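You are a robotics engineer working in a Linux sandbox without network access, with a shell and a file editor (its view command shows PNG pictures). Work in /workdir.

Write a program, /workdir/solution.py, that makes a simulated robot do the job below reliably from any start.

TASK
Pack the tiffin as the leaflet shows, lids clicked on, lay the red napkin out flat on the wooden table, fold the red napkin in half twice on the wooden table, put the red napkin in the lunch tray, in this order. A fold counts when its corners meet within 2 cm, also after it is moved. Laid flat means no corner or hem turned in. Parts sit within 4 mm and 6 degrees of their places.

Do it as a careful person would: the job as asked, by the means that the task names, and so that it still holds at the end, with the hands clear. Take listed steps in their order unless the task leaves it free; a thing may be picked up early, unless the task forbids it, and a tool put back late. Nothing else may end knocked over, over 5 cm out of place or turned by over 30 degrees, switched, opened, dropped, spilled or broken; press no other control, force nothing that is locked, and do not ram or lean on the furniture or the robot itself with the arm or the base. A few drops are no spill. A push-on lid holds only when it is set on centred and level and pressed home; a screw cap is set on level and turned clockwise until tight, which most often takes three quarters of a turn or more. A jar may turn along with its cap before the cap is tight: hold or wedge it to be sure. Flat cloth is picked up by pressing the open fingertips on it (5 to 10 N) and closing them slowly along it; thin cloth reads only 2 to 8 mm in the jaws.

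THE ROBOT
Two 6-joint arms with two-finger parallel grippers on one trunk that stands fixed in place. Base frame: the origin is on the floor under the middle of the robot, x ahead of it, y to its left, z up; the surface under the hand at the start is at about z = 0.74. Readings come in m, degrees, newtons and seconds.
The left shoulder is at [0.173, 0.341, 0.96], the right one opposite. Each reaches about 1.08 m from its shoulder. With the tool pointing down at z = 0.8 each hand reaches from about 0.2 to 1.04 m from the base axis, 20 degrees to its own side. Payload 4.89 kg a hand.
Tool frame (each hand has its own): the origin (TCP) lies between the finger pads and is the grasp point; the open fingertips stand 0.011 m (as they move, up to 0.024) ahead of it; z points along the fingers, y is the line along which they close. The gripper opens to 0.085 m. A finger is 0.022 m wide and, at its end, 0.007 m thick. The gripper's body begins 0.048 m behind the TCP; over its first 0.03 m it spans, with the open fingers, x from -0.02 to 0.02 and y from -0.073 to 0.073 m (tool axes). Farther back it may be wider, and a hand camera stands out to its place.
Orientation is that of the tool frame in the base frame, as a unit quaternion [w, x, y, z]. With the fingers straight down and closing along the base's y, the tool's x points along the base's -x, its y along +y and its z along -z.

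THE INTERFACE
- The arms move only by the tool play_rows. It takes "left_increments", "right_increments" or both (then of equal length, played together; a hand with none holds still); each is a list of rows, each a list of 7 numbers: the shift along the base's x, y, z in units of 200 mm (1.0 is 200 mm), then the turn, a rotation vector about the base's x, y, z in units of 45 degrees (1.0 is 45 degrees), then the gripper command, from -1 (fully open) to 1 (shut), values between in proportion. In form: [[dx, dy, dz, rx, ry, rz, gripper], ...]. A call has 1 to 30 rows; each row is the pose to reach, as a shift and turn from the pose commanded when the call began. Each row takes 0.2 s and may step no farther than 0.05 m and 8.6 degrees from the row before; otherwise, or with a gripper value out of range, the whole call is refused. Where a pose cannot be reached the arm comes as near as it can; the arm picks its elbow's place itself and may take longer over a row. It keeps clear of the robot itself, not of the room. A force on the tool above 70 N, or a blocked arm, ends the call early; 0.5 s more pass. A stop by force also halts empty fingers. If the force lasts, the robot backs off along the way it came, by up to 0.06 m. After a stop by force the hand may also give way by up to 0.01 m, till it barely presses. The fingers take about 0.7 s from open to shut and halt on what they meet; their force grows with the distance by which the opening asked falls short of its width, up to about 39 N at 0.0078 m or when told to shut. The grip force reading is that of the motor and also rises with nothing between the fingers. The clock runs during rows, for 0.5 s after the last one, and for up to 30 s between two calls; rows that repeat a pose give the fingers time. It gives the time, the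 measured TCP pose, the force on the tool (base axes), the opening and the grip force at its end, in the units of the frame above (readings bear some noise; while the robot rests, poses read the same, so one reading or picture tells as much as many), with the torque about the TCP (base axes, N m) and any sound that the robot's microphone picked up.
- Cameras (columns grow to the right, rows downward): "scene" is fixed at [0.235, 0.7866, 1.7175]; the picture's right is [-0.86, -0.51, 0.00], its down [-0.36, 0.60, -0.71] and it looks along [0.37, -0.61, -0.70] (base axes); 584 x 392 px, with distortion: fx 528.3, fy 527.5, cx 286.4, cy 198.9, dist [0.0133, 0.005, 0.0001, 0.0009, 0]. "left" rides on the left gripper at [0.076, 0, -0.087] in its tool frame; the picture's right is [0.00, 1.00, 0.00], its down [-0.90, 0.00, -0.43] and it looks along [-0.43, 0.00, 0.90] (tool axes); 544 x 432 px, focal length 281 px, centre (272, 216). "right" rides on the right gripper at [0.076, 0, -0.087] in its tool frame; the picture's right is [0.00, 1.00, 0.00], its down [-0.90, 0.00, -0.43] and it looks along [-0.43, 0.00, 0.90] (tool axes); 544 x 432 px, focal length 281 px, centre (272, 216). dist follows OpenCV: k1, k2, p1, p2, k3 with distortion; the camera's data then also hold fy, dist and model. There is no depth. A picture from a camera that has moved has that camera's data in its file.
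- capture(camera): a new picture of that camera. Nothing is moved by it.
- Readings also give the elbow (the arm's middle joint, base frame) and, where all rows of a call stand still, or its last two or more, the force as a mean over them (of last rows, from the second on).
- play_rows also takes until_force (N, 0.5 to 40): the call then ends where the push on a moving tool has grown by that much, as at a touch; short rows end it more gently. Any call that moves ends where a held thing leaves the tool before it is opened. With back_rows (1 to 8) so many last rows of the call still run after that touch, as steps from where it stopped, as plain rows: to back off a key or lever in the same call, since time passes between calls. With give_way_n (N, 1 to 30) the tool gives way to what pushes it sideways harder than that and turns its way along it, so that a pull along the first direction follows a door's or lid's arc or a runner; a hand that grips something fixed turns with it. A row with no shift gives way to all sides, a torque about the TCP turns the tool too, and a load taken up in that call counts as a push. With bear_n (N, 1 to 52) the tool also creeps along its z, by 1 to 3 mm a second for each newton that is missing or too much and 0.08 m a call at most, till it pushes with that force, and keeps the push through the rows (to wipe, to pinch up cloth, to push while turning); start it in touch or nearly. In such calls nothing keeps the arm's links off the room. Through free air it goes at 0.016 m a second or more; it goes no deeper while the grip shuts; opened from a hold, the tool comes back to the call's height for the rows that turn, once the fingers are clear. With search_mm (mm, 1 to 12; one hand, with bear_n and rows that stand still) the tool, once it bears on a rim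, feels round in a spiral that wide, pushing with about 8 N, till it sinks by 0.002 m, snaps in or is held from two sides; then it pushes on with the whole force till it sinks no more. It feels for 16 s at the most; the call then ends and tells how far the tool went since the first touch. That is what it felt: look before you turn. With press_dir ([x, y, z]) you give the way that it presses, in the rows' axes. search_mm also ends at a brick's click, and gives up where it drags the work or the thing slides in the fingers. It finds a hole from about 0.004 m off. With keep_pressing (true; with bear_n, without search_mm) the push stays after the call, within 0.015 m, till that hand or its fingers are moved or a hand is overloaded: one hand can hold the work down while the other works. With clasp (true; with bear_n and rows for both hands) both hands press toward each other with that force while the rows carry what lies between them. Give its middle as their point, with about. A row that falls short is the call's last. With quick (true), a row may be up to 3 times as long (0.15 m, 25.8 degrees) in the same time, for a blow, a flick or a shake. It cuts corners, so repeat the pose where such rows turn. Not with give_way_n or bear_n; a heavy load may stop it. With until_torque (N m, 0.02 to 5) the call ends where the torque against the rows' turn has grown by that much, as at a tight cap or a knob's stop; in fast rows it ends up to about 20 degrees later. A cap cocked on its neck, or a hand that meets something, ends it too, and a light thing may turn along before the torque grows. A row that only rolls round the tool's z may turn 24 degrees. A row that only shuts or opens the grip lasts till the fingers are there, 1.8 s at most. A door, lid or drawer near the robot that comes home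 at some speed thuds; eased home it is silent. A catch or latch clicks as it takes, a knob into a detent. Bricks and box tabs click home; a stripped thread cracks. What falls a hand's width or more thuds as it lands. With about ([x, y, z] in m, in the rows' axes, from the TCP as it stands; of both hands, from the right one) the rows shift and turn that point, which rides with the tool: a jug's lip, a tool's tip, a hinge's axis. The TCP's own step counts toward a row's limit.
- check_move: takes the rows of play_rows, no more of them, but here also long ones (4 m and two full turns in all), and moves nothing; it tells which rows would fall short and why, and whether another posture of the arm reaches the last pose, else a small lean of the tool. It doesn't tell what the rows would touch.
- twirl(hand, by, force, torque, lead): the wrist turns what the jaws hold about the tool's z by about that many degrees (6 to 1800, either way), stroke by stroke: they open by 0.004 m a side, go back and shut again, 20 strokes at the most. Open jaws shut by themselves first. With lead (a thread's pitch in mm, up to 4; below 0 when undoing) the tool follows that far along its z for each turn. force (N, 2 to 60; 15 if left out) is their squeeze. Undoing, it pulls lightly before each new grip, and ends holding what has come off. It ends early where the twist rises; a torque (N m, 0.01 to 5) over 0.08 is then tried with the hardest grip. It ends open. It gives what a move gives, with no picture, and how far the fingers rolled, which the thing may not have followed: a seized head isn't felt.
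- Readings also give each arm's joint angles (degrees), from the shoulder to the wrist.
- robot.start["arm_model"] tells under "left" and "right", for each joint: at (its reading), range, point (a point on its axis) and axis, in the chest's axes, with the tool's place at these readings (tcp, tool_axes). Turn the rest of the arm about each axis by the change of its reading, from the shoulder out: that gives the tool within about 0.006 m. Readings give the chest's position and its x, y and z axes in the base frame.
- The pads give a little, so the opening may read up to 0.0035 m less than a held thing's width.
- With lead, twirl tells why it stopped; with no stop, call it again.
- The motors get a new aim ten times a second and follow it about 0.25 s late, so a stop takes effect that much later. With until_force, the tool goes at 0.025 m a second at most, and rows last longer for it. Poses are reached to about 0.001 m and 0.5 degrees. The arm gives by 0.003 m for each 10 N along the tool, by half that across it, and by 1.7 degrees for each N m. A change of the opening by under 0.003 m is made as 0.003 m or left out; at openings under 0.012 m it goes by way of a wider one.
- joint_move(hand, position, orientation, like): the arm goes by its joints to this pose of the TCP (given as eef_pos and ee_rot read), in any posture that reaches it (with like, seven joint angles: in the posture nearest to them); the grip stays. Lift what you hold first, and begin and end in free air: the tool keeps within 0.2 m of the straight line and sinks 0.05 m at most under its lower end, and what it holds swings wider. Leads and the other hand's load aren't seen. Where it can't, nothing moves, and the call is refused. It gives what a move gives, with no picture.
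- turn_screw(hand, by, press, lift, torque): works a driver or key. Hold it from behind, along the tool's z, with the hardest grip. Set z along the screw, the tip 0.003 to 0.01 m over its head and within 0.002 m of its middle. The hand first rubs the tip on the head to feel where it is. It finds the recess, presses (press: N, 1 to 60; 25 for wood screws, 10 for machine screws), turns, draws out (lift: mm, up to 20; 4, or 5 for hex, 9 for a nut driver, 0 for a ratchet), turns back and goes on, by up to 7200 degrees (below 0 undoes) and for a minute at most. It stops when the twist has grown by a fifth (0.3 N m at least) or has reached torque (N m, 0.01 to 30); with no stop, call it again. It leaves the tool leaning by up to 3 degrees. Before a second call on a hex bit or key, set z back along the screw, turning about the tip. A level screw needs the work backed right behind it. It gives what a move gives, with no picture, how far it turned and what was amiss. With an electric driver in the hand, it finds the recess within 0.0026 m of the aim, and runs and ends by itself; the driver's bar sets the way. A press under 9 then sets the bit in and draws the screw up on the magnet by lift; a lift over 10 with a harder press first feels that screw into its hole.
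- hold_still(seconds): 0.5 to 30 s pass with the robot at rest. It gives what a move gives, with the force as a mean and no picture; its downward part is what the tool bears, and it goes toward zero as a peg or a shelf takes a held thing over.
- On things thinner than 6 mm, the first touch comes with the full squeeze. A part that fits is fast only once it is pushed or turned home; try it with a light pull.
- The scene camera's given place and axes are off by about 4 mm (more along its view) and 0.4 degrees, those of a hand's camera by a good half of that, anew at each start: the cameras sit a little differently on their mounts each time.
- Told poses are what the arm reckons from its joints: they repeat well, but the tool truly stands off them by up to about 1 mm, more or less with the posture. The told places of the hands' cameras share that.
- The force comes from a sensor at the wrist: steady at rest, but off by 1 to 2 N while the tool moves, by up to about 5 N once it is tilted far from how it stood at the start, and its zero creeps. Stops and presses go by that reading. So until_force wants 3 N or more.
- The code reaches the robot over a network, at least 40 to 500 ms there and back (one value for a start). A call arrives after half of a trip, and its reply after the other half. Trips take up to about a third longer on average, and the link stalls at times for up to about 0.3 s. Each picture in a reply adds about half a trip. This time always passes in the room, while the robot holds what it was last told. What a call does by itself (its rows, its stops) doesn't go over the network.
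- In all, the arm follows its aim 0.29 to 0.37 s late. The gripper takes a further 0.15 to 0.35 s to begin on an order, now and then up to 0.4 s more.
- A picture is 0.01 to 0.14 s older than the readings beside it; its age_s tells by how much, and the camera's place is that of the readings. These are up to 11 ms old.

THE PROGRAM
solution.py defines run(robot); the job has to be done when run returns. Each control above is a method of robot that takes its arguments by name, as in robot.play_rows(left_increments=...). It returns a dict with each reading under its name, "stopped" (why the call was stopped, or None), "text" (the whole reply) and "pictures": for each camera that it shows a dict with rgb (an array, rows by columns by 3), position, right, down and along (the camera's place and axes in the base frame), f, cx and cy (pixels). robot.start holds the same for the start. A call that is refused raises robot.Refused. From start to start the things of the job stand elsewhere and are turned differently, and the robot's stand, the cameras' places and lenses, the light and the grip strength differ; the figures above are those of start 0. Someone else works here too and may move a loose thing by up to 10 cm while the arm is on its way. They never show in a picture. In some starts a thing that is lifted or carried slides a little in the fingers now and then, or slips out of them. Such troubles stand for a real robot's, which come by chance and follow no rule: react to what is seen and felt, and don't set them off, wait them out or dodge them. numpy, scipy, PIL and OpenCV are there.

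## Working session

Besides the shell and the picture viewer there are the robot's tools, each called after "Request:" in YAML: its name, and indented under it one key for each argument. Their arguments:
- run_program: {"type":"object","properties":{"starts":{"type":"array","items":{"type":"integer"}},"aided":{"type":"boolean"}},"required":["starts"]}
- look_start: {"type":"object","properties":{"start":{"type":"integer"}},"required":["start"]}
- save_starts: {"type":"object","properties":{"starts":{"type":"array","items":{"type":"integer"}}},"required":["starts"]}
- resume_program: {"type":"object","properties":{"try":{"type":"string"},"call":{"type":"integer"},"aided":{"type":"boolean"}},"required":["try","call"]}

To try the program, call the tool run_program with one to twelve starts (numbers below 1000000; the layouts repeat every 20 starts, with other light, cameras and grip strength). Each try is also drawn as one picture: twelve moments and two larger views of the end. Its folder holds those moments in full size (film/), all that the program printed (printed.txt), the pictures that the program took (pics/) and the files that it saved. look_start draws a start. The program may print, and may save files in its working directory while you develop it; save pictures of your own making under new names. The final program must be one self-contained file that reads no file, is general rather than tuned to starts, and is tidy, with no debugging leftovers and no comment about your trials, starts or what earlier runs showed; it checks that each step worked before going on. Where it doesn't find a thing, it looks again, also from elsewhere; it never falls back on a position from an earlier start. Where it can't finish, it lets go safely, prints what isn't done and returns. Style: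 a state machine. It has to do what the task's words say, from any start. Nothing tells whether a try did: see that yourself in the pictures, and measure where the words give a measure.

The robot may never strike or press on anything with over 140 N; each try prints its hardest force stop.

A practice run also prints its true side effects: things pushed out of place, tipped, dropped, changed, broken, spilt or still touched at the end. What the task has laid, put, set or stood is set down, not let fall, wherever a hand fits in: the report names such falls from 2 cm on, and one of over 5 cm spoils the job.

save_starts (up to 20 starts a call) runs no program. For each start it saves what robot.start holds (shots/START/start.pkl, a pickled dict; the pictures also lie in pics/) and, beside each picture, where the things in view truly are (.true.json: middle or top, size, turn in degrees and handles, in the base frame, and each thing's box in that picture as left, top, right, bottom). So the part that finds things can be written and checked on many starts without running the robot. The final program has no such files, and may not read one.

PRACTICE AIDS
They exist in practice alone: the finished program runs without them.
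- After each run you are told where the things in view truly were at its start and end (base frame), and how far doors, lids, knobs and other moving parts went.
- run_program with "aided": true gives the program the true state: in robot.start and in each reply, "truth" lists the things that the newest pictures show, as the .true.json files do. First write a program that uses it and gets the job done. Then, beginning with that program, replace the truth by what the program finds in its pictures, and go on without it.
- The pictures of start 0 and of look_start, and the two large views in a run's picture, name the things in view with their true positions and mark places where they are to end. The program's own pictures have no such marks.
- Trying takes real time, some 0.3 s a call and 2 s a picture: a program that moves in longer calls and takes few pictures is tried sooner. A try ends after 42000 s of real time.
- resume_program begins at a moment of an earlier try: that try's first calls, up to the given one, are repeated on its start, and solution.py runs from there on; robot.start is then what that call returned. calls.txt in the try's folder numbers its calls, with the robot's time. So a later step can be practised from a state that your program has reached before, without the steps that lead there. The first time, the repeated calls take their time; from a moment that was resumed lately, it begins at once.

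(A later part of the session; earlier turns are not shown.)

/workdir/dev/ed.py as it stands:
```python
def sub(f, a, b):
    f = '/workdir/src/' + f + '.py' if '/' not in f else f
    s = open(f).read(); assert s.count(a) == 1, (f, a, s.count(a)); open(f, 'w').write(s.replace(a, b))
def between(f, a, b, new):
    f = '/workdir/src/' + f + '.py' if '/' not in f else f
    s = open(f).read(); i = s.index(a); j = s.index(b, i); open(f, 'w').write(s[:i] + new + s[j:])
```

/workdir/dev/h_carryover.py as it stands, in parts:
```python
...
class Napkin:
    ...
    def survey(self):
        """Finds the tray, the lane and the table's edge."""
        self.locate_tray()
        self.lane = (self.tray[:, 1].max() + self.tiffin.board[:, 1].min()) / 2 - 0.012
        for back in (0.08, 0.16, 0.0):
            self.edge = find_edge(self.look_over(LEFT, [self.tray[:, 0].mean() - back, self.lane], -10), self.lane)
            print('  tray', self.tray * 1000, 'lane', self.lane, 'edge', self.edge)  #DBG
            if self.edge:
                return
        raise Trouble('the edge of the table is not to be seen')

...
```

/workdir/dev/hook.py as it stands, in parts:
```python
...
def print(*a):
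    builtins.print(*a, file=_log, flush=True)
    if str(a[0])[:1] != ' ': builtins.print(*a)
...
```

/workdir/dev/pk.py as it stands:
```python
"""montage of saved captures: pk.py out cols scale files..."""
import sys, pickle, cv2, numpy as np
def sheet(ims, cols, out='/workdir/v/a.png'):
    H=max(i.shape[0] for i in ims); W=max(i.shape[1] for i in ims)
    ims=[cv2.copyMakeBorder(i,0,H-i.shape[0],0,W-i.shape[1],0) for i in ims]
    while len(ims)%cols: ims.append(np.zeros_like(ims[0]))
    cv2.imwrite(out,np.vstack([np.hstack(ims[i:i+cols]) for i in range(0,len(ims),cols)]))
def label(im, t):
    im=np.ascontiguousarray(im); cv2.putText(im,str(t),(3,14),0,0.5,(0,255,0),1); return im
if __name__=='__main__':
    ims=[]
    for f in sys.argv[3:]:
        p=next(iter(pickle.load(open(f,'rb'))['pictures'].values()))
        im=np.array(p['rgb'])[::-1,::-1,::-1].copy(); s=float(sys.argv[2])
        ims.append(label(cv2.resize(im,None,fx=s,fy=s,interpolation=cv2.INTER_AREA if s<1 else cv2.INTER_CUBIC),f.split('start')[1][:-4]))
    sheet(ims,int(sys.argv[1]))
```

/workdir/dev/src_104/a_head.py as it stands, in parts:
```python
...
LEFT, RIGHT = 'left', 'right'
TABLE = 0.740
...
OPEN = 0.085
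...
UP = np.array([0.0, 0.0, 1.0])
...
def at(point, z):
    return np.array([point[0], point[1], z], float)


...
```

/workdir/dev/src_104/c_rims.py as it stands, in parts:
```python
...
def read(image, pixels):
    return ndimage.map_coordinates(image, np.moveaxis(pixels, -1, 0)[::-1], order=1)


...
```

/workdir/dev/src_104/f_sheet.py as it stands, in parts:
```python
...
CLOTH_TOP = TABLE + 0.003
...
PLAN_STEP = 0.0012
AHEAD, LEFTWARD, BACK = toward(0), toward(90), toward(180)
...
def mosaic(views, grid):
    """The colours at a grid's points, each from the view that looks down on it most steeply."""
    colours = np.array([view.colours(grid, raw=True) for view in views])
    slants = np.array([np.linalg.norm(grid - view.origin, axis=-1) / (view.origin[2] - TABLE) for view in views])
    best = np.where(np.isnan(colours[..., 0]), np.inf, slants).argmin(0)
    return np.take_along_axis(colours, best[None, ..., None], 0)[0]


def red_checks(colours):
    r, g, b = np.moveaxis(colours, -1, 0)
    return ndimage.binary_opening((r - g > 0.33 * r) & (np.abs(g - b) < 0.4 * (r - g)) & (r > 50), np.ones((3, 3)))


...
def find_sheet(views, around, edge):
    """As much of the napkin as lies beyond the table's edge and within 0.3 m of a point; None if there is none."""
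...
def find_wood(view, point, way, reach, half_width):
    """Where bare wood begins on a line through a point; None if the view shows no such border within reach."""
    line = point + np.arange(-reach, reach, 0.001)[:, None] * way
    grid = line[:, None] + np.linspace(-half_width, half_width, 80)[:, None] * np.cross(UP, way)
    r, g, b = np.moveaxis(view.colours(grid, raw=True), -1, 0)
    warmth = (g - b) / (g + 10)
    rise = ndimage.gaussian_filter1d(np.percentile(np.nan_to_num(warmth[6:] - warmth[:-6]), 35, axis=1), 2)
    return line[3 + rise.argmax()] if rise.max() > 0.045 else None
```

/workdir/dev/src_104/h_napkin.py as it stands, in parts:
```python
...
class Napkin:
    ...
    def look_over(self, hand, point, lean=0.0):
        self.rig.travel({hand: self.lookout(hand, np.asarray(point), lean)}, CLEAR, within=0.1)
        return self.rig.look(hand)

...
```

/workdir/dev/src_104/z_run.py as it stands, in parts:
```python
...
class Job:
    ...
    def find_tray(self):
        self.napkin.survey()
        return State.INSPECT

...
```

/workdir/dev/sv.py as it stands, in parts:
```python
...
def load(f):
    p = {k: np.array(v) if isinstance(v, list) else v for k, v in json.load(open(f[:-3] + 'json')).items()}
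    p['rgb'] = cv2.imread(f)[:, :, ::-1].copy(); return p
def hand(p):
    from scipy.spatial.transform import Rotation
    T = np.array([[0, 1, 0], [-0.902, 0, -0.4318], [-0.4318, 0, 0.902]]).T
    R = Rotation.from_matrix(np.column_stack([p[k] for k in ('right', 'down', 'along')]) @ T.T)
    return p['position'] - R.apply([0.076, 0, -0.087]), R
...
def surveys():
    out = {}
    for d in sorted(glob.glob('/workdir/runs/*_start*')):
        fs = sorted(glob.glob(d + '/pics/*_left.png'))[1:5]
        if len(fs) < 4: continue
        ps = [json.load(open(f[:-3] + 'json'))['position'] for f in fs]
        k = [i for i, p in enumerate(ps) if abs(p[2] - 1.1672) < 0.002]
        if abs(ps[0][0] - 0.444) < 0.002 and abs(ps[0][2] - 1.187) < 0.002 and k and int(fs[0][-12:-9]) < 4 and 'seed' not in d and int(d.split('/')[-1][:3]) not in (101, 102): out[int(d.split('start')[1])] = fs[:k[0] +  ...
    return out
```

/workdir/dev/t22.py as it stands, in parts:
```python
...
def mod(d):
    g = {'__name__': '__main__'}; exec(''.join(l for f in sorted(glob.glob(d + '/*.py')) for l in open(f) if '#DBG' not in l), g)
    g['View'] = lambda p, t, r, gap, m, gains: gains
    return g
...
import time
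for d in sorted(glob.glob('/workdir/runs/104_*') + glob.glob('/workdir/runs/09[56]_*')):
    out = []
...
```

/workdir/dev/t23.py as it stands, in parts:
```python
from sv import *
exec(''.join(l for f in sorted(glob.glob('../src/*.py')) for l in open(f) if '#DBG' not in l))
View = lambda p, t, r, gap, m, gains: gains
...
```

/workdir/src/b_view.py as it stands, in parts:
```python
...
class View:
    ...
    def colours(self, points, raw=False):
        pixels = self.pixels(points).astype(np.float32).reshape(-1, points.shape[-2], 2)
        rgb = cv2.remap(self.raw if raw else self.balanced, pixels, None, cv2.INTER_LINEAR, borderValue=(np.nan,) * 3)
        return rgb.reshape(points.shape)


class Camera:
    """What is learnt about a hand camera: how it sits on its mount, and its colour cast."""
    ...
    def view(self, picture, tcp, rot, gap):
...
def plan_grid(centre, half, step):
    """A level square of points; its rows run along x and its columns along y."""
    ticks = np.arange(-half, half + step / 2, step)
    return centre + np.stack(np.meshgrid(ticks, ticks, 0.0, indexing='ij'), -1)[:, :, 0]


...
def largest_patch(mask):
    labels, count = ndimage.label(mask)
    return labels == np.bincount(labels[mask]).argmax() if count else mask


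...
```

```bash
cd /workdir && sed -n 1,40p src/f_sheet.py; cat src/h_napkin.py
```

```text
# ---------------------------------------------------------------- finding the napkin, the tray and the table's edge

SIDE = 0.35
CLOTH_TOP = TABLE + 0.003
TRAY_RIM = TABLE + 0.018
PLAN_STEP = 0.0012
AHEAD, LEFTWARD, BACK = toward(0), toward(90), toward(180)


@dataclass
class Sheet:
    """The napkin as it is seen from above."""
    grid: np.ndarray
    colours: np.ndarray     # at the points of that grid
    outline: np.ndarray
    corners: np.ndarray     # of the four straight sides that fit the outline: far left, far right, near right, near left

    @property
    def centre(self):
        return self.corners.mean(0)

    @property
    def share(self):
        """Its area as a share of the whole napkin's."""
        return cv2.contourArea(np.float32(self.outline[:, :2])) / SIDE ** 2

    @property
    def sides(self):
        """The lengths of its far, right, near and left side."""
        return np.linalg.norm(np.roll(self.corners, -1, 0) - self.corners, axis=-1)

    @property
    def skew(self):
        """By how much the diagonal from the far left is longer than the other."""
        return length(self.corners[0] - self.corners[2]) - length(self.corners[1] - self.corners[3])

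    @property
    def dents(self):
        """By how much the outline falls short of each corner."""
        return np.array([max(0.0, -depth_inside(self.outline, corner)) for corner in self.corners])
# ---------------------------------------------------------------- laying out, folding and moving the napkin

# By the napkin's number of folds:
SIZES = [(SIDE, SIDE), (SIDE, SIDE / 2), (SIDE / 2, SIDE / 2)]
OVERHANGS = [0.018, 0.018, 0.021]           # so much of it stands out over the table's edge without drooping
LANDINGS = [(0.0145, 0.0), (0.022, 0.0025)]  # the fingers lay a hem down so far short of the far side, and to the left

TRAY_LOOKOUTS = [(0.58, -0.38), (0.72, -0.42), (0.45, -0.55), (0.45, -0.2), (0.7, -0.15), (0.62, -0.7)]
NAPKIN_LOOKOUTS = [(0.0, 0.0), (0.0, -0.2), (0.0, 0.2), (0.12, 0.0), (-0.15, 0.0)]


class Napkin:
    """Works on the napkin in the free lane between the tray and the tiffin's board."""

    def __init__(self, rig, tiffin):
        self.rig, self.tiffin, self.hands = rig, tiffin, ClothHands(rig)
        self.tray = None    # its corners
        self.edge = None    # x of the table's near edge
        self.lane = None    # y of the lane's middle
        self.sheet = None   # the napkin as it was last seen
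        self.folds = 0
        self.facing = 0.0   # the heading of the side opposite the second fold
        self.drawn = None   # x of the far side, once the near side is drawn over the table's edge

    # -- looking

    def spot(self, ahead, left=0.0):
        """A point of the table, from where the lane's middle meets the near edge."""
        return np.array([self.edge + ahead, self.lane + left, CLOTH_TOP])

    def lookout(self, hand, point, lean=0.0):
        """A pose high over a point, or as near to it as the arm reaches."""
        reach = point[:2] - ARM_BASES[hand]
        wrist = at(ARM_BASES[hand] + unit(reach) * min(length(reach), 0.79), 1.25)
        rot = turn(LEFTWARD, -lean) * down()
        return Pose(wrist + rot.apply(WRIST * UP), rot, OPEN)

    def look_over(self, hand, point, lean=0.0):
        self.rig.travel({hand: self.lookout(hand, np.asarray(point), lean)}, CLEAR, within=0.1)
        return self.rig.look(hand)

    def locate_tray(self):
        last = [] if self.tray is None else [self.tray.mean(0)]
        for point in last + TRAY_LOOKOUTS:
            for _ in range(3):
                corners = find_tray(self.look_over(RIGHT, point))
                if corners is None or depth_inside(corners, corners.mean(0)) < 0.03:
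                    break
                seen_from, point = point, corners.mean(0)
                if length(point[:2] - seen_from[:2]) < 0.025 and depth_inside(corners, point) > 0.1:
                    self.tray = corners
                    return
        raise Trouble('the lunch tray is not to be seen')

    def survey(self):
        """Finds the tray, the lane and the table's edge."""
        self.locate_tray()
        self.lane = (self.tray[:, 1].max() + self.tiffin.board[:, 1].min()) / 2 - 0.012
        for back in (0.08, 0.16, 0.0):
            view = self.look_over(LEFT, [self.tray[:, 0].mean() - back, self.lane], -10)
            edge = find_wood(view, np.array([0.5, self.lane, TABLE]), AHEAD, 0.4, 0.16)
            if edge is not None:
                self.edge = edge[0]
                print('  tray', self.tray * 1000, 'lane', self.lane, 'edge', self.edge)  #DBG
                return
        raise Trouble('the edge of the table is not to be seen')

    def look(self):
        """Sees how the napkin lies, with the right hand out of the way."""
        for shift in NAPKIN_LOOKOUTS:
            point = self.spot(0.19 + shift[0], shift[1])
            self.rig.travel({LEFT: self.lookout(LEFT, point, -10), RIGHT: self.lookout(RIGHT, self.spot(0.1, -0.4 + shift[1]))},
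                            CLEAR, within=0.1)
            self.sheet = find_sheet([self.rig.look(LEFT), self.look_over(LEFT, point, 10)], point, self.edge)
            if self.sheet and np.abs(self.sheet.outline - point).max() < 0.29:
                seen(self)  #DBG
                return self.sheet
        raise Trouble('the napkin is not to be seen')

    # -- laying it out

    def far_corners(self):
        return {hand: self.sheet.tip(0.6 * AHEAD + side * LEFTWARD) for hand, side in OUTWARD.items()}

    def spread(self):
        """Drags the two far corners apart."""
        corners = self.far_corners()
        poses = {hand: tips_at(corners[hand] - 0.002 * AHEAD - 0.021 * side * LEFTWARD, 0, 0.0, 15, 14 * side)
                 for hand, side in OUTWARD.items()}
        self.hands.hover(poses, self.sheet)
        self.hands.bear_on(poses, 6)
        self.hands.slide({hand: self.spot(0.38, 0.17 * side) - corners[hand] for hand, side in OUTWARD.items()}, 6)
        self.hands.release(poses, AJAR)

    def shake_out(self):
        """Lets the napkin hang by its far corners in front of the table, and draws it back on over the edge."""
        def holding(ahead, height, lean=12):
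            return {hand: tips_at(self.spot(ahead, 0.131 * side), 0, 0.0, lean, height=height) for hand, side in OUTWARD.items()}

        poses, inward = {}, {}
        for hand, corner in self.far_corners().items():
            yaw = np.clip(self.sheet.pointing(corner) - 45 * OUTWARD[hand], -30, 30)
            inward[hand] = toward(yaw - 90 * OUTWARD[hand])
            poses[hand] = tips_at(corner + 0.025 * inward[hand] - 0.01 * toward(yaw), yaw, 0.034, 12)
        self.hands.hover(poses, self.sheet)
        self.hands.bear_on(poses, 6)
        peek(self, 'press', poses)  #DBG
        self.hands.pinch(inward, 6)
        peek(self, 'pinch', poses)  #DBG
        self.hands.carry(holding(0.34, 0.04))
        for way in ((0.1, 0.38), (-0.04, 0.38, 5), (-0.04, 0.08, 5), (0.22, 0.08), (0.35, 0.03)):
            self.hands.carry(holding(*way), 0.023)
        self.hands.bear_on(holding(0.365, 0.0), 5)
        peek(self, 'down', poses)  #DBG
        self.hands.unpinch({hand: -side * LEFTWARD for hand, side in OUTWARD.items()}, 5, 0.042)
        peek(self, 'released', poses)  #DBG

    def square_up(self):
        """Draws the ends of the shorter diagonal apart."""
        far_left, far_right, near_right, near_left = self.sheet.corners
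        ends = min({LEFT: far_left, RIGHT: near_right}, {LEFT: near_left, RIGHT: far_right}, key=lambda ends: length(ends[LEFT] - ends[RIGHT]))
        way = unit(ends[LEFT] - ends[RIGHT])
        poses = {hand: tips_at(ends[hand] - 0.035 * side * way + 0.01 * AHEAD, 0, AJAR, 10) for hand, side in OUTWARD.items()}
        self.hands.hover(poses, self.sheet)
        self.hands.bear_on(poses, 5)
        self.hands.slide({hand: side * way * (0.006 + 0.3 * abs(self.sheet.skew)) for hand, side in OUTWARD.items()}, 5)
        peek(self, 'pulled', [])  #DBG
        self.hands.release(poses, AJAR)

    # -- folding it

    def holds_on(self, end):
        """A point for each hand on the napkin's far or near side, a little in from the corners."""
        left, right = self.sheet.corners[[0, 1] if end is AHEAD else [3, 2]]
        inward = unit(right - left)
        return {LEFT: left + 0.02 * inward, RIGHT: left + max(length(right - left) - 0.02, 0.148) * inward}

    def pull(self, end, goals):
        """Drags the napkin by its far or near side."""
        holds = self.holds_on(end)
        poses = side_by_side(moved(holds, -0.045 * end), -12 * (end is AHEAD), gap=AJAR, lean=10)
        self.hands.hover(poses, self.sheet)
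        self.hands.bear_on(poses, 5)
        self.hands.slide({hand: goals[hand] - holds[hand] for hand in holds}, 5)
        self.hands.withdraw(poses, 0.03 * UP)

    def draw_to_edge(self):
        """Draws the napkin's near side over the table's edge, or first into the lane and clear of the edge."""
        near, far = self.holds_on(BACK), self.holds_on(AHEAD)
        astray = max(abs((holds[LEFT] + holds[RIGHT])[1] / 2 - self.lane) for holds in (near, far))
        if astray > 0.035 or min(point[0] for point in near.values()) < self.edge + 0.004:
            half = length(far[LEFT] - far[RIGHT]) / 2
            self.pull(AHEAD, {hand: self.spot(0.04 + SIZES[self.folds][0], side * half) for hand, side in OUTWARD.items()})
        else:
            hem = self.edge - OVERHANGS[self.folds]
            self.pull(BACK, {hand: at([hem, point[1]], CLOTH_TOP) for hand, point in near.items()})
            self.drawn = hem + np.mean([far[hand][0] - near[hand][0] for hand in near])

    def overhangs(self):
        """Whether the napkin has just been drawn over the edge, and is seen to have gone as far as it should."""
        drawn, self.drawn = self.drawn, None
        if drawn: print(' PEEK drawn', round((self.sheet.corners[:2, 0].mean() - drawn) * 1000, 1))  #DBG
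        return drawn is not None and abs(self.sheet.corners[:2, 0].mean() - drawn) < 0.007

    def take_overhang(self, leans):
        """Slips a finger of each hand under the overhanging hems, and takes all the layers by their faces."""
        points = {hand: at([self.edge, point[1]], CLOTH_TOP) for hand, point in self.holds_on(BACK).items()}

        def lower_tips_at(ahead, height, upper_height, tilt, lean):
            gap = min((upper_height - height) / np.sin(np.radians(-tilt)), OPEN)
            to_middle = turn(LEFTWARD, tilt).apply(gap / 2 * AHEAD)
            return side_by_side(moved(points, ahead * AHEAD + to_middle), tilt, height + to_middle[2], gap, lean)

        self.hands.hover(side_by_side(moved(points, 0.01 * AHEAD), -15, 0.02, 0.05, leans[0]), self.sheet)
        way = [(-0.024, 0.012, 0.05), (-0.021, -0.024, 0.014), (-0.005, -0.026, 0.012), (-0.007, -0.012, 0.016),
               (-0.002, 0.006, 0.02), (0.001, 0.008, 0.008)]
        tilt, lean = self.rig.first_in_reach(itertools.product(range(-39, -20, 3), leans),
                                             lambda choice: lower_tips_at(*way[1], choice[0] - 2, choice[1]))
        for stop in way:
            self.rig.move(lower_tips_at(*stop, tilt, lean), 0.012 if stop in way[:2] else 0.004)
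            if stop == way[2]: peek(self, 'under', points)  #DBG
        self.hands.shut(points)
        peek(self, 'shut', points)  #DBG
        return points, tilt, lean

    def drop_hem(self, points, outward, tilt, height, lean):
        """Opens the fingers and draws them out from under the hem."""
        for way, rise in ((0.008, 0.003), (0.032, 0.004), (0.034, 0.05)):
            self.rig.move(side_by_side(moved(points, way * outward), tilt, height + rise, 0.03, lean), 0.005, within=0.03)
            if way == 0.032: peek(self, 'off', points)  #DBG

    def fold(self):
        """Carries the napkin's near side over to its far side."""
        far = self.holds_on(AHEAD)
        starts, _, lean = self.take_overhang([12] if self.folds else [0, 10, -10, 20, -20, 30, -30])
        across = unit(far[RIGHT] - far[LEFT])
        along = np.cross(UP, across)
        short, left = LANDINGS[self.folds]
        end = far[LEFT] - short * along - left * across
        ends = {LEFT: end, RIGHT: end + length(starts[LEFT] - starts[RIGHT]) * across}

        def between(share, tilt, height):
            points = {hand: starts[hand] + share * (ends[hand] - starts[hand]) for hand in starts}
            return side_by_side(points, tilt, height, lean=lean)

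        for way in ((0.08, -27, 0.05), (0.3, -15, 0.12), (0.53, -5, 0.145)):
            self.hands.carry(between(*way))
        tilt = self.rig.first_in_reach(range(15, -25, -5), lambda tilt: between(1.1, tilt, 0.06))
        self.hands.carry(between(0.85, tilt, 0.08))
        self.hands.carry(between(1.0, tilt, 0.014), 0.01)
        peek(self, 'land', starts)  #DBG
        self.folds, self.facing = self.folds + 1, heading(along)
        self.drop_hem(ends, along, tilt, 0.014, lean)

    def turn_due(self):
        """The turn that would make an end of the halved napkin, or the hems of the quartered one, face the robot."""
        far_left, far_right, _, near_left = self.sheet.corners
        long_way = heading(max(far_left - near_left, far_left - far_right, key=length))
        if self.folds == 1:
            return (45 - long_way) % 180 - 45
        self.facing += (long_way - self.facing + 45) % 90 - 45
        return -180 - self.facing

    def turn_half(self):
        """Slides the halved napkin round, with a hand on each end. The wrists lean so that the arms pass each other."""
        angle, centre, strokes = self.turn_due(), self.sheet.centre, 6
        spoke = turn(UP, -angle).apply([-0.135, -0.03, 0])
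        poses = {hand: tips_at(centre + side * spoke, 90 - angle, AJAR, -10 * side) for hand, side in OUTWARD.items()}
        self.hands.hover(poses, self.sheet)
        self.hands.bear_on(poses, 5)
        for _ in range(strokes):
            chord = turn(UP, angle / strokes).apply(spoke) - spoke
            self.hands.slide({hand: side * chord + (self.spot(0.2) - centre) / strokes for hand, side in OUTWARD.items()},
                             5, angle / strokes)
            spoke += chord
        self.hands.withdraw(poses)

    def turn_quarter(self):
        """Slides the quartered napkin round under one hand."""
        angle = self.turn_due()
        poses = {RIGHT: tips_at(self.sheet.centre, -angle / 2, 0.08)}
        self.rig.travel({LEFT: self.lookout(LEFT, self.spot(0.1, 0.35))}, CLEAR, within=0.1)
        self.hands.hover(poses, self.sheet)
        self.hands.bear_on(poses, 6)
        self.hands.slide({RIGHT: self.spot(0.135) - self.sheet.centre}, 6)
        for _ in range(2):
            self.hands.slide({RIGHT: 0 * UP}, 6, angle / 2)
            self.facing += angle / 2
        self.hands.withdraw(poses)

    # -- putting it in the tray

    def put_in_tray(self):
        """Lifts the folded napkin by its hems, stands its fold in the tray and lays it down from there."""
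        lean = np.interp(length(self.tray.mean(0)[:2] - ARM_BASES[LEFT]), [1.0, 1.08], [12, 30])
        starts, tilt, _ = self.take_overhang([lean])
        along = toward((heading(self.tray[1] - self.tray[0]) + 45) % 90 - 45)
        across = np.cross(UP, along) * length(starts[LEFT] - starts[RIGHT]) / 2

        def in_tray(ahead):
            return {hand: self.tray.mean(0) + ahead * along + side * across for hand, side in OUTWARD.items()}

        def holding(ahead, tilt, height):
            return side_by_side(in_tray(ahead), tilt, height, lean=lean)

        for ahead, height in ((0.03, 0.07), (0.13, 0.195)):
            self.hands.carry(side_by_side(moved(starts, ahead * AHEAD), tilt, height, lean=lean))
            if ahead == 0.03: peek(self, 'lift3', starts)  #DBG
        for _ in range(3):
            choices = itertools.product((0.08, 0.06, 0.04, 0.02), (-25, -35, -45, -55))
            ahead, tilt = self.rig.first_in_reach(choices, lambda choice: holding(*choice, 0.195))
            self.hands.carry(holding(ahead, tilt, 0.195))
            shift = tray_shift([self.rig.look(hand) for hand in starts], self.tray)
            print(' PEEK trayshift', shift * 1000)  #DBG
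            if length(shift) < 0.012:
                break
            self.tray = self.tray + shift
        self.hands.carry(holding(ahead, tilt, 0.155))
        last_tilt = self.rig.first_in_reach(range(-35, 5, 5), lambda tilt: holding(-0.1, tilt, 0.07))
        self.hands.carry(holding(ahead - 0.085, (tilt + last_tilt) / 2, 0.1))
        self.hands.carry(holding(-0.057, last_tilt, 0.018), 0.01)
        self.drop_hem(in_tray(-0.057), -along, last_tilt, 0.018, lean)
        self.hands.withdraw(starts, 0.1 * UP + 0.04 * AHEAD)

    def lies_in_tray(self):
        """Whether the napkin is seen to lie folded inside the tray."""
        self.rig.travel({LEFT: self.lookout(LEFT, self.spot(0.1, 0.2))}, CLEAR, within=0.1)
        view = self.look_over(RIGHT, self.tray.mean(0))
        self.sheet = find_sheet([view], at(self.tray.mean(0), CLOTH_TOP + 0.006), self.edge)
        if self.sheet: seen(self)  #DBG
        return bool(self.sheet and self.sheet.measures(SIDE / 2, SIDE / 2, 0.03)
                    and min(depth_inside(self.tray, corner) for corner in self.sheet.corners) > 0)

    def let_go(self):
        """Lowers onto the table whatever the hands still hold of the napkin, and draws them clear."""
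        rig = self.rig
        holders = [hand for hand in OUTWARD if self.hands.holds(hand)]
        if holders:
            nearest = min(rig.pos(hand)[0] for hand in holders)
            if nearest < self.edge + 0.03:
                rig.play({hand: rig.here(hand).shifted((self.edge + 0.05 - nearest) * AHEAD + 0.02 * UP) for hand in OUTWARD}, 0.015)
            rig.play({hand: rig.here(hand).at_height(TABLE + 0.05) for hand in holders}, 0.015)
        rig.grip(OUTWARD, 0.03, rows=3)
        rig.play({hand: rig.here(hand).upright().at_height(max(rig.pos(hand)[2], CLEAR)) for hand in OUTWARD}, 0.015)
```

```bash
cd /workdir/dev && cat > t24.py <<'E'
from sv import *
import sys
from multiprocessing import Pool
exec(''.join(l for f in sorted(glob.glob('../src/*.py')) for l in open(f) if '#DBG' not in l))
np.set_printoptions(precision=1, suppress=True, linewidth=200)
cv2.setNumThreads(1)
AUG = dict(none=(1, 1, 1), warm=(1.06, 1, .94), cool=(.94, 1, 1.06), green=(.97, 1.03, .97), magenta=(1.03, .97, 1.03), dark=(.8,) * 3, bright=(1.12,) * 3)
def lean(f):
    p = {k: np.array(v) if isinstance(v, list) else v for k, v in json.load(open(f[:-3] + 'json')).items()}
    t, R = hand(p); z = R.apply(UP); return round(np.degrees(np.arctan2(z[0], -z[2]))) if t[2] > 1.0 else 99
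def one(d):
    L = sorted(glob.glob(d + '/pics/*_left.png'))[1:]; R = sorted(glob.glob(d + '/pics/*_right.png'))[1:]
    if not R: return d, ''
    le = [lean(f) for f in L]
    pairs = [(L[i], L[i + 1]) for i in range(len(L) - 1) if le[i] == -10 and le[i + 1] == 10]
    e0 = L[le.index(-10)]
    trayp = [f for f in R if f[:-10] < e0[:-9]][-1]
    res = {}
    for name, gain in AUG.items():
        cams = {'l': Camera(), 'r': Camera()}
        def V(f):
            p = load(f); p['rgb'] = np.where(p['rgb'] > 253, 255, p['rgb'] * np.array(gain)).clip(0, 255); return cams['l' if 'left' in f else 'r'].view(p, *hand(p), OPEN)
        V(L[0])
        tray = find_tray(V(trayp)); v = V(e0)
        edge = find_wood(v, np.array([0.5, v.tcp[1], TABLE]), AHEAD, 0.4, 0.16)
        if name == 'none': E = edge[0]; TR = tray
        sh = []
        for a, b in pairs[1::2]:
            va = V(a); s = find_sheet([va, V(b)], np.array([E + 0.19, va.tcp[1], CLOTH_TOP]), E); sh.append(s.corners if s else np.zeros((4, 3)))
        s = find_sheet([V(R[-1])], at(TR.mean(0), CLOTH_TOP + 0.006), E); sh.append(s.corners if s else np.zeros((4, 3)))
        res[name] = tray, edge, np.array(sh)
    out = ''
    for name in list(AUG)[1:]:
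        t, e, s = res[name]; t0, e0, s0 = res['none']
        et = 999 if t is None else np.linalg.norm(t[:, None] - t0, axis=-1).min(1).max() * 1000
        ee = 999 if e is None else abs(e[0] - e0[0]) * 1000
        es = np.linalg.norm(s - s0, axis=-1).max(1) * 1000
        if et > 8 or ee > 2.5 or es.max() > 4: out += f'\n   {name} tray {et:.0f} edge {ee:.0f} sheets {es}'
    return d, f'{len(pairs)}' + out
with Pool(2) as P:
    for d, o in P.imap(one, sorted(glob.glob('/workdir/runs/104_*') + glob.glob('/workdir/runs/09[56]_*'))): print(d[-12:], o, flush=True)
E
export OMP_NUM_THREADS=1; time timeout 575 python3 t24.py
```

```text
095_start231 11
095_start239 11
   cool tray 0 edge 0 sheets [4.1 1.2 0.4 0.3 1.1 1.4]
   green tray 0 edge 0 sheets [48.   1.4  0.4  0.4  0.9  1.6]
   dark tray 0 edge 0 sheets [56.5  1.3  0.3  1.9  0.3  0. ]
   bright tray 0 edge 0 sheets [4.5 1.6 0.4 1.9 1.  0.2]
095_start242 9
   dark tray 0 edge 0 sheets [2.1 1.6 1.7 1.5 9.7]
095_start243 11
   warm tray 0 edge 0 sheets [6.5 1.5 1.4 0.6 0.7 0.2]
   magenta tray 0 edge 0 sheets [11.1  1.5  2.4  0.8  0.4  0.6]
   dark tray 0 edge 0 sheets [4.2 1.9 0.5 1.  0.6 0.7]
   bright tray 0 edge 0 sheets [6.7 1.8 1.9 0.7 0.9 3.1]
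095_start244 11
095_start245 11
   warm tray 0 edge 0 sheets [5.4 1.7 2.3 1.9 0.9 1.4]
   green tray 0 edge 0 sheets [7.2 1.5 1.7 0.8 1.3 1.4]
   magenta tray 0 edge 0 sheets [4.9 1.5 1.7 2.2 1.3 1.5]
   bright tray 0 edge 1 sheets [4.2 1.5 1.8 1.9 1.2 1.6]
095_start246 11
095_start247 11
095_start248 11
095_start249 11
   warm tray 0 edge 0 sheets [4.8 0.1 1.  0.1 1.5 1.3]
   green tray 0 edge 0 sheets [4.9 1.5 1.5 0.1 1.5 0.2]
   magenta tray 0 edge 0 sheets [38.9  1.4  0.3  0.1  1.   1.3]
   dark tray 0 edge 0 sheets [43.6  1.4  1.3  0.   0.1  0.2]
   bright tray 0 edge 0 sheets [41.   1.4  0.2  0.1  0.6  0.8]
095_start250 10
   warm tray 0 edge 0 sheets [ 6.3  2.6  1.1  1.7 20.7  0.4]
   green tray 0 edge 0 sheets [ 7.5  0.2  1.7  2.1 20.6  1.5]
   magenta tray 0 edge 0 sheets [6.9 2.6 0.3 2.5 0.  1.3]
095_start251 11
   magenta tray 0 edge 0 sheets [4.  1.8 0.7 1.  1.8 0.1]
096_start252 11
096_start253 13
096_start254 11
   green tray 0 edge 0 sheets [5.2 2.1 0.9 0.7 1.4 1.7]
   dark tray 0 edge 0 sheets [ 27.3   1.7   1.5   1.4 127.7   1.7]
096_start255 10
   magenta tray 0 edge 0 sheets [ 2.4  1.7  0.6  0.5 10.1  2.2]
   dark tray 0 edge 0 sheets [5.5 0.6 1.2 0.9 0.5 1.8]
096_start256 11
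   green tray 0 edge 0 sheets [4.9 0.9 1.8 0.1 1.6 1.7]
   dark tray 0 edge 0 sheets [10.3  1.4  1.8  1.8  5.9  0.2]
096_start257 11
   warm tray 0 edge 0 sheets [9.9 0.3 0.7 0.6 2.2 1.6]
   green tray 0 edge 0 sheets [15.   1.4  0.9  2.   2.1  1.6]
   magenta tray 0 edge 0 sheets [11.6  0.9  1.3  2.   0.5  0.7]
   bright tray 0 edge 0 sheets [57.4  1.4  0.9  2.   0.5  1.4]
096_start258 9
096_start259 11
   warm tray 0 edge 0 sheets [4.7 1.6 1.4 0.4 0.4 2.4]
   cool tray 0 edge 0 sheets [4.7 0.3 0.1 0.3 0.5 3.1]
   magenta tray 0 edge 0 sheets [5.6 0.1 0.4 0.4 0.5 3.3]
   bright tray 0 edge 0 sheets [4.1 0.1 0.1 0.4 0.1 1.2]
096_start260 11
   cool tray 0 edge 0 sheets [6.  1.  1.6 0.3 0.3 3.1]
   dark tray 0 edge 0 sheets [12.2  1.5  0.6  0.7  0.8  2.1]
   bright tray 0 edge 0 sheets [4.4 0.5 1.6 0.8 0.2 2.3]
096_start261 11
   green tray 0 edge 0 sheets [8.2 0.4 1.8 1.5 0.9 1.3]
   dark tray 0 edge 0 sheets [5.4 0.9 0.  1.7 0.4 1.5]
096_start262 12
   cool tray 0 edge 0 sheets [27.2  1.4  0.9  1.7  0.7  2.2  0.3]
096_start263 10
   warm tray 0 edge 1 sheets [12.8  1.7  1.3  1.1  0.6  0.8]
   cool tray 0 edge 0 sheets [15.2  1.3  1.5  0.8  1.   2.7]
   green tray 0 edge 1 sheets [22.9  1.4  1.3  1.5  0.6  0.8]
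   magenta tray 0 edge 0 sheets [15.1  1.7  0.5  0.9  1.   2.7]
   dark tray 0 edge 0 sheets [9.6 1.6 1.3 1.1 1.2 1.5]
   bright tray 2 edge 0 sheets [7.9 1.6 0.9 1.2 0.5 0.1]
104_start264 11
   warm tray 0 edge 0 sheets [10.8  1.4  0.7  1.2  1.4  1.9]
   cool tray 2 edge 0 sheets [5.2 1.8 1.1 2.2 1.4 2.5]
   green tray 2 edge 0 sheets [5.5 2.2 0.8 0.2 0.2 1.5]
   magenta tray 0 edge 0 sheets [5.3 1.4 1.  0.1 1.5 2.6]
   bright tray 0 edge 0 sheets [9.  1.3 1.  0.1 1.5 0.5]
104_start265 10
   cool tray 0 edge 0 sheets [13.1  0.3  1.7  1.7  1.4  1.6]
   magenta tray 0 edge 0 sheets [21.3  0.4  1.6  1.8  0.5  1.7]
   dark tray 0 edge 0 sheets [5.  1.7 0.3 1.7 0.3 0.2]
104_start266 11
   dark tray 0 edge 0 sheets [5.3 4.1 0.2 1.  0.1 0.2]
104_start267 11
   warm tray 0 edge 0 sheets [9.6 0.8 1.9 0.5 0.4 0.4]
   cool tray 0 edge 0 sheets [16.5  0.5  2.8  1.3  1.7  2.2]
   green tray 0 edge 0 sheets [9.7 1.6 1.9 0.5 0.6 0.4]
   magenta tray 0 edge 0 sheets [10.1  0.3  2.8  1.3  1.7  1.2]
   dark tray 0 edge 0 sheets [14.7  1.5  2.8  2.4  1.7  0.7]
   bright tray 1 edge 0 sheets [10.   0.7  2.7  0.2  0.9  2.1]
104_start268 10
104_start269 10
   warm tray 0 edge 0 sheets [6.8 0.3 1.7 0.7 2.1 1.4]
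   green tray 0 edge 0 sheets [5.7 1.4 1.2 0.7 2.1 1.2]
   dark tray 0 edge 0 sheets [6.1 0.1 1.2 0.4 2.1 1.2]
104_start270 9
   magenta tray 0 edge 0 sheets [13.4  1.3  1.3  2.   1.5]
104_start271 10
   warm tray 0 edge 0 sheets [2.4 1.3 5.2 0.6 0.7 1.7]
   cool tray 0 edge 0 sheets [6.1 0.5 0.7 0.9 1.1 1.6]
   magenta tray 0 edge 0 sheets [6.2 0.5 1.2 1.6 1.2 1. ]
   dark tray 2 edge 0 sheets [7.4 0.9 0.4 1.1 1.7 1.7]
104_start272 11
104_start273 
104_start274 9
   dark tray 0 edge 378 sheets [0. 0. 0. 0. 0.]
104_start275 10
real	4m59.482s
user	9m30.430s
sys	0m2.315s
```

```bash
cd /workdir/dev && cat > t25.py <<'E'
src = open('t24.py').read(); exec(src[:src.index('def one')])
from pk import sheet, label
ims = []
def V(f, gain):
    p = load(f); p['rgb'] = np.where(p['rgb'] > 253, 255, p['rgb'] * np.array(gain)).clip(0, 255); return Camera().view(p, *hand(p), OPEN)
for d, k, name in (('096_start254', 4, 'dark'), ('095_start250', 4, 'warm'), ('096_start255', 4, 'magenta')):
    L = sorted(glob.glob('/workdir/runs/' + d + '/pics/*_left.png'))[1:]; le = [lean(f) for f in L]
    a, b = [(L[i], L[i + 1]) for i in range(len(L) - 1) if le[i] == -10 and le[i + 1] == 10][1::2][k]
    v = V(L[le.index(-10)], 1); E = find_wood(v, np.array([0.5, v.tcp[1], TABLE]), AHEAD, 0.4, 0.16)[0]
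    for n in ('none', name):
        va = V(a, AUG[n]); s = find_sheet([va, V(b, AUG[n])], np.array([E + 0.19, va.tcp[1], CLOTH_TOP]), E)
        im = np.nan_to_num(s.colours)[:, :, ::-1].astype(np.uint8).copy()
        for pts, c in ((s.outline, (255, 0, 0)), (s.corners, (0, 255, 0))):
            cv2.polylines(im, [np.round((pts - s.grid[0, 0])[:, [1, 0]] / PLAN_STEP).astype(np.int32)], True, c)
        ims.append(label(cv2.resize(im[60:330, 110:380], (400, 400)), d + n))
L = sorted(glob.glob('/workdir/runs/104_start274/pics/*_left.png'))[1:]; le = [lean(f) for f in L]
for n in ('none', 'dark'):
    ims.append(cv2.resize(np.nan_to_num(V(L[le.index(-10)], AUG[n]).raw)[:, :, ::-1].astype(np.uint8), (400, 400)))
sheet(ims, 4)
E
python3 t25.py
```

```text
(no output)
```

View /workdir/v/a.png

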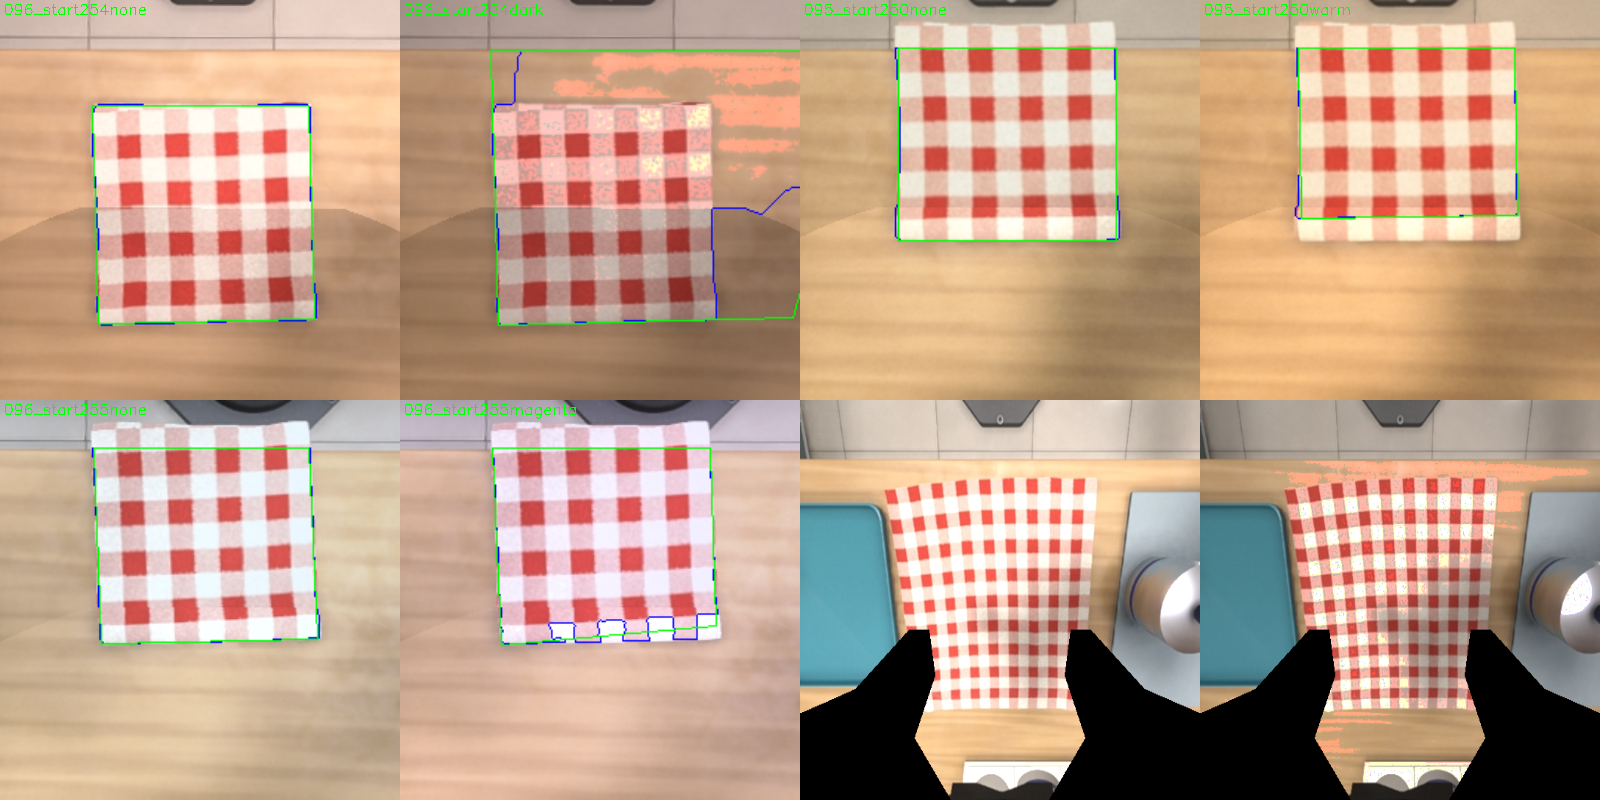

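```bash
cd /workdir/dev && grep -n "find_wood" ../src/*.py; cat > t26.py <<'E'
src = open('t24.py').read(); exec(src[:src.index('def one')])
np.set_printoptions(precision=3)
out = {}
for d in sorted(glob.glob('/workdir/runs/0[789]*_start*') + glob.glob('/workdir/runs/104_*')):
    L = sorted(glob.glob(d + '/pics/*_left.png'))[1:]; le = [lean(f) for f in L]
    if -10 not in le: continue
    p = load(L[le.index(-10)]); view = Camera().view(p, *hand(p), OPEN)
    line = np.array([0.5, view.tcp[1], TABLE]) + np.arange(-.4, .4, 0.001)[:, None] * AHEAD
    grid = line[:, None] + np.linspace(-.16, .16, 80)[:, None] * np.cross(UP, AHEAD)
    r, g, b = np.moveaxis(view.colours(grid, raw=True), -1, 0)
    warmth = (g - b) / (g + 10)
    rise = ndimage.gaussian_filter1d(np.percentile(np.nan_to_num(warmth[6:] - warmth[:-6]), 35, axis=1), 2)
    i = rise.argmax()
    out[d.split('start')[1]] = (line[i + 3, 0], rise[i], rise[:i - 12].max(), rise[i + 12:].max(), line[i + 15 + rise[i + 12:].argmax(), 0])
A = np.array(list(out.values())); print(len(A)); print(np.percentile(A, [0, 5, 50, 95, 100], axis=0))
for k, v in out.items():
    if max(v[2:4]) > 0.45 * v[1]: print(k, np.array(v))
E
python3 t26.py
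```

```text
../src/f_sheet.py:157:def find_wood(view, point, way, reach, half_width):
../src/h_napkin.py:61:            edge = find_wood(view, np.array([0.5, self.lane, TABLE]), AHEAD, 0.4, 0.16)
92
[[ 0.349  0.106  0.    -0.001  0.367]
 [ 0.377  0.111  0.     0.001  0.514]
 [ 0.45   0.118  0.     0.003  0.807]
 [ 0.55   0.126  0.001  0.008  0.86 ]
 [ 0.881  0.131  0.117  0.018  0.896]]
274 [0.881 0.131 0.117 0.002 0.896]
```

```bash
cd /workdir/dev && cat ../runs/104_start274/printed.txt; python3 - <<'E'
from ed import *
sub('f_sheet', '''def find_wood(view, point, way, reach, half_width):
    """Where bare wood begins on a line through a point; None if the view shows no such border within reach."""
    line = point + np.arange(-reach, reach, 0.001)[:, None] * way
    grid = line[:, None] + np.linspace(-half_width, half_width, 80)[:, None] * np.cross(UP, way)
''', '''def find_edge(view, lane):
    """The x at which bare wood first begins in the lane; None if the view shows no such border."""
    grid = np.array([[[x, lane + y, TABLE] for y in np.linspace(-0.16, 0.16, 80)] for x in np.arange(0.1, 0.9, 0.001)])
''')
sub('f_sheet', '''    return line[3 + rise.argmax()] if rise.max() > 0.045 else None
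''', '''    borders = np.flatnonzero((rise == ndimage.maximum_filter1d(rise, 25)) & (rise > 0.045))
    return grid[3 + borders[0], 0, 0] if len(borders) else None
''')
sub('h_napkin', '''            view = self.look_over(LEFT, [self.tray[:, 0].mean() - back, self.lane], -10)
            edge = find_wood(view, np.array([0.5, self.lane, TABLE]), AHEAD, 0.4, 0.16)
            if edge is not None:
                self.edge = edge[0]
''', '''            self.edge = find_edge(self.look_over(LEFT, [self.tray[:, 0].mean() - back, self.lane], -10), self.lane)
            if self.edge is not None:
''')
E
cat > t27.py <<'E'
"""caches the plans of all napkin looks"""
src = open('t24.py').read(); exec(src[:src.index('def one')])
os.makedirs('/tmp/plans', exist_ok=True); n = 0
D = {d.split('start')[1]: d for d in sorted(glob.glob('/workdir/runs/0[789]*_start*') + glob.glob('/workdir/runs/104_*')) if len(glob.glob(d + '/pics/*_right.png')) > 3}
for s, d in D.items():
    L = sorted(glob.glob(d + '/pics/*_left.png'))[1:]; le = np.array([lean(f) for f in L]); R = sorted(glob.glob(d + '/pics/*_right.png'))
    if not (abs(le + 10) < 3).any(): continue
    def V(f): p = load(f); return Camera().view(p, *hand(p), OPEN)
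    v = V(L[np.argmax(abs(le + 10) < 3)]); E = find_edge(v, v.tcp[1])
    for i in range(len(L) - 1):
        if abs(le[i] + 10) < 3 and abs(le[i + 1] - 10) < 3:
            a = V(L[i]); grid = plan_grid(np.array([E + 0.19, a.tcp[1], CLOTH_TOP]), 0.3, PLAN_STEP)
            np.save(f'/tmp/plans/{s}_{L[i][-12:-9]}.npy', np.where(grid[..., :1] > E, mosaic([a, V(L[i + 1])], grid), np.nan).astype(np.float16)); n += 1
    a = V(R[-1]); grid = plan_grid(at(a.tcp, CLOTH_TOP), 0.3, PLAN_STEP)
    np.save(f'/tmp/plans/{s}_tray.npy', np.where(grid[..., :1] > E, mosaic([a], grid), np.nan).astype(np.float16))
    print(s, round(E, 3), end='; ')
print(n)
E
df -h /tmp | tail -1; time python3 t27.py
```

```text
While looking at a part: the pictures of the tub lid do not agree
/dev/vda        252G   30G   53G  36% /
1 0.401; 17 0.501; 18 0.446; 4 0.551; 42 0.45; 43 0.4; 46 0.45; 47 0.448; 48 0.45; 5 0.55; 51 0.403; 9 0.351; 200 0.499; 201 0.399; 202 0.451; 203 0.402; 204 0.549; 205 0.549; 206 0.45; 207 0.451; 208 0.453; 209 0.351; 210 0.5; 211 0.4; 170 0.501; 53 0.399; 54 0.499; 55 0.401; 56 0.502; 57 0.499; 58 0.451; 59 0.401; 60 0.501; 63 0.401; 212 0.448; 213 0.4; 214 0.5; 215 0.402; 216 0.499; 217 0.5; 218 0.452; 219 0.399; 221 0.398; 224 0.553; 225 0.55; 229 0.351; 230 0.5; 232 0.45; 233 0.401; 234 0.5; 235 0.396; 236 0.5; 237 0.5; 238 0.45; 240 0.498; 241 0.401; 231 0.399; 239 0.402; 242 0.449; 243 0.402; 244 0.552; 245 0.549; 246 0.451; 247 0.448; 248 0.448; 249 0.353; 250 0.5; 251 0.402; 252 0.445; 253 0.401; 254 0.502; 255 0.399; 256 0.499; 257 0.5; 258 0.45; 259 0.405; 260 0.502; 261 0.4; 262 0.451; 263 0.405; 264 0.55; 265 0.549; 266 0.45; 267 0.447; 268 0.453; 269 0.349; 270 0.499; 271 0.4; 272 0.449; 274 0.502; 275 0.402; 1016
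real	1m36.744s
user	1m21.592s
sys	0m10.055s
```

```bash
cd /workdir/dev && cat > t28.py <<'E'
src = open('t24.py').read(); exec(src[:src.index('def one')])
def new_mask(colours):
    r, g, b = np.moveaxis(colours, -1, 0)
    red = red_checks(colours)
    red &= largest_patch(ndimage.distance_transform_edt(~red) * PLAN_STEP < 0.025)
    if red.sum() * PLAN_STEP ** 2 < 0.002:
        return None
    away = ndimage.distance_transform_edt(~red) * PLAN_STEP
    core = ndimage.distance_transform_edt(away < 0.02) * PLAN_STEP > 0.022
    around = (away > 0.04) & (away < 0.08)
    warmth = (g - b) / (g + 10)
    pale = warmth < (np.nanmedian(warmth[core]) + np.nanpercentile(warmth[around], 60)) / 2
    kinds = np.select([core, (away > 0.04) | np.isnan(r), pale & (r > 0.8 * g) & (away < 0.025)], [cv2.GC_FGD, cv2.GC_BGD, cv2.GC_PR_FGD], cv2.GC_PR_BGD).astype(np.uint8)
    tints = np.nan_to_num(np.stack([50 + 3 * (g - b), 100 + 0.4 * (r - g), 0.2 * g], -1)).clip(0, 255).astype(np.uint8)
    cv2.grabCut(tints, kinds, None, None, None, 4, cv2.GC_INIT_WITH_MASK)
    return largest_patch(ndimage.binary_opening(np.isin(kinds, (cv2.GC_FGD, cv2.GC_PR_FGD)), np.ones((3, 3))))
def frozen_mask(colours):
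    r, g, b = np.moveaxis(colours, -1, 0)
    red = red_checks(colours)
    red &= largest_patch(ndimage.distance_transform_edt(~red) * PLAN_STEP < 0.025)
    if red.sum() * PLAN_STEP ** 2 < 0.002:
        return None
    away = ndimage.distance_transform_edt(~red) * PLAN_STEP
    core = ndimage.distance_transform_edt(away < 0.02) * PLAN_STEP > 0.022
    kinds = np.select([core, (away > 0.04) | np.isnan(r)], [cv2.GC_FGD, cv2.GC_BGD], cv2.GC_PR_BGD).astype(np.uint8)
    tints = np.nan_to_num(np.stack([50 + 3 * (g - b), 100 + 0.4 * (r - g), 0.2 * g], -1)).clip(0, 255).astype(np.uint8)
    sure = kinds != cv2.GC_PR_BGD
    _, *models = cv2.grabCut(tints[sure][None], kinds[sure][None], None, None, None, 1, cv2.GC_INIT_WITH_MASK)
    cv2.grabCut(tints, kinds, None, *models, 1, cv2.GC_EVAL_FREEZE_MODEL)
    cv2.grabCut(tints, kinds, None, *models, 2, cv2.GC_EVAL)
    return largest_patch(ndimage.binary_opening(np.isin(kinds, (cv2.GC_FGD, cv2.GC_PR_FGD)), np.ones((3, 3))))
def diff(a, b):
    if a is None or b is None: return 0 if a is b else 999
    return round(ndimage.distance_transform_edt(a ^ b).max() * 2.4)
def one(f):
    c = np.load(f).astype(np.float32); M = [m(c) for m in (cloth_mask, frozen_mask)]
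    np.save(f.replace('plans', 'masks'), np.packbits([np.zeros(c.shape[:2], bool) if m is None else m for m in M]))
    return f, diff(*M), [0 if m is None else m.sum() for m in M]
if __name__ == '__main__':
  os.makedirs('/tmp/masks', exist_ok=True)
  with Pool(2) as P: out = P.map(one, sorted(glob.glob('/tmp/plans/*')))
  pickle.dump(out, open('/tmp/t28.pkl', 'wb'))
  print(len(out), np.percentile([o[1] for o in out], [50, 90, 99]), np.percentile([o[2][1] / max(o[2][0], 1) for o in out], [1, 10, 50, 90, 99]) * 100)
  print([(o[0][11:-4], o[1], int(o[2][1] - o[2][0])) for o in out if o[1] > 7])
E
export OMP_NUM_THREADS=1; time timeout 578 python3 t28.py
```

```text
1107 [2. 2. 5.] [ 99.3  99.8 100.1 100.5 101. ]
[('266_372', 19, 1540)]
real	5m44.831s
user	11m10.732s
sys	0m1.394s
```

```bash
cd /workdir/dev && cat > t29.py <<'E'
src2 = open('t28.py').read(); exec(src2[:src2.index('def one(f)')])
def one(f):
    c0 = np.load(f).astype(np.float32); ref = np.unpackbits(np.load(f.replace('plans', 'masks')))[:2 * 501 * 501].reshape(2, 501, 501)[1] > 0
    out = []
    for name in ('warm', 'green', 'magenta', 'cool'):
        c = np.minimum(c0 * np.float32(AUG[name]), 255)
        out.append([diff(m(c), ref) for m in (cloth_mask, frozen_mask)])
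    return f, np.array(out)
fs = [o[0] for o in pickle.load(open('/tmp/t28.pkl', 'rb')) if o[2][0] < 20000]
print(len(fs))
with Pool(2) as P:
    for f, o in P.imap(one, fs):
        if o.max() > 7: print(f, o.T.tolist(), flush=True)
E
export OMP_NUM_THREADS=1; time timeout 578 python3 t29.py
```

```text
90
/tmp/plans/207_375.npy [[5, 23, 2, 2], [5, 17, 2, 2]]
/tmp/plans/209_378.npy [[2, 24, 2, 2], [2, 2, 2, 22]]
/tmp/plans/224_392.npy [[12, 2, 2, 2], [2, 2, 2, 2]]
/tmp/plans/230_387.npy [[2, 2, 2, 2], [2, 19, 2, 2]]
/tmp/plans/241_384.npy [[2, 19, 2, 2], [2, 19, 2, 2]]
/tmp/plans/245_410.npy [[2, 2, 2, 2], [2, 17, 2, 2]]
/tmp/plans/248_416.npy [[2, 17, 2, 17], [2, 2, 2, 2]]
/tmp/plans/250_392.npy [[22, 2, 2, 2], [2, 2, 2, 2]]
/tmp/plans/252_392.npy [[2, 19, 2, 2], [2, 2, 2, 2]]
/tmp/plans/254_364.npy [[2, 19, 2, 2], [2, 2, 2, 2]]
/tmp/plans/260_353.npy [[5, 22, 2, 2], [2, 2, 2, 2]]
/tmp/plans/266_372.npy [[22, 22, 2, 19], [19, 19, 15, 19]]
/tmp/plans/42_378.npy [[2, 2, 2, 2], [2, 14, 2, 2]]
/tmp/plans/9_402.npy [[2, 19, 19, 2], [2, 19, 19, 2]]
real	1m51.298s
user	3m37.035s
sys	0m0.403s
```

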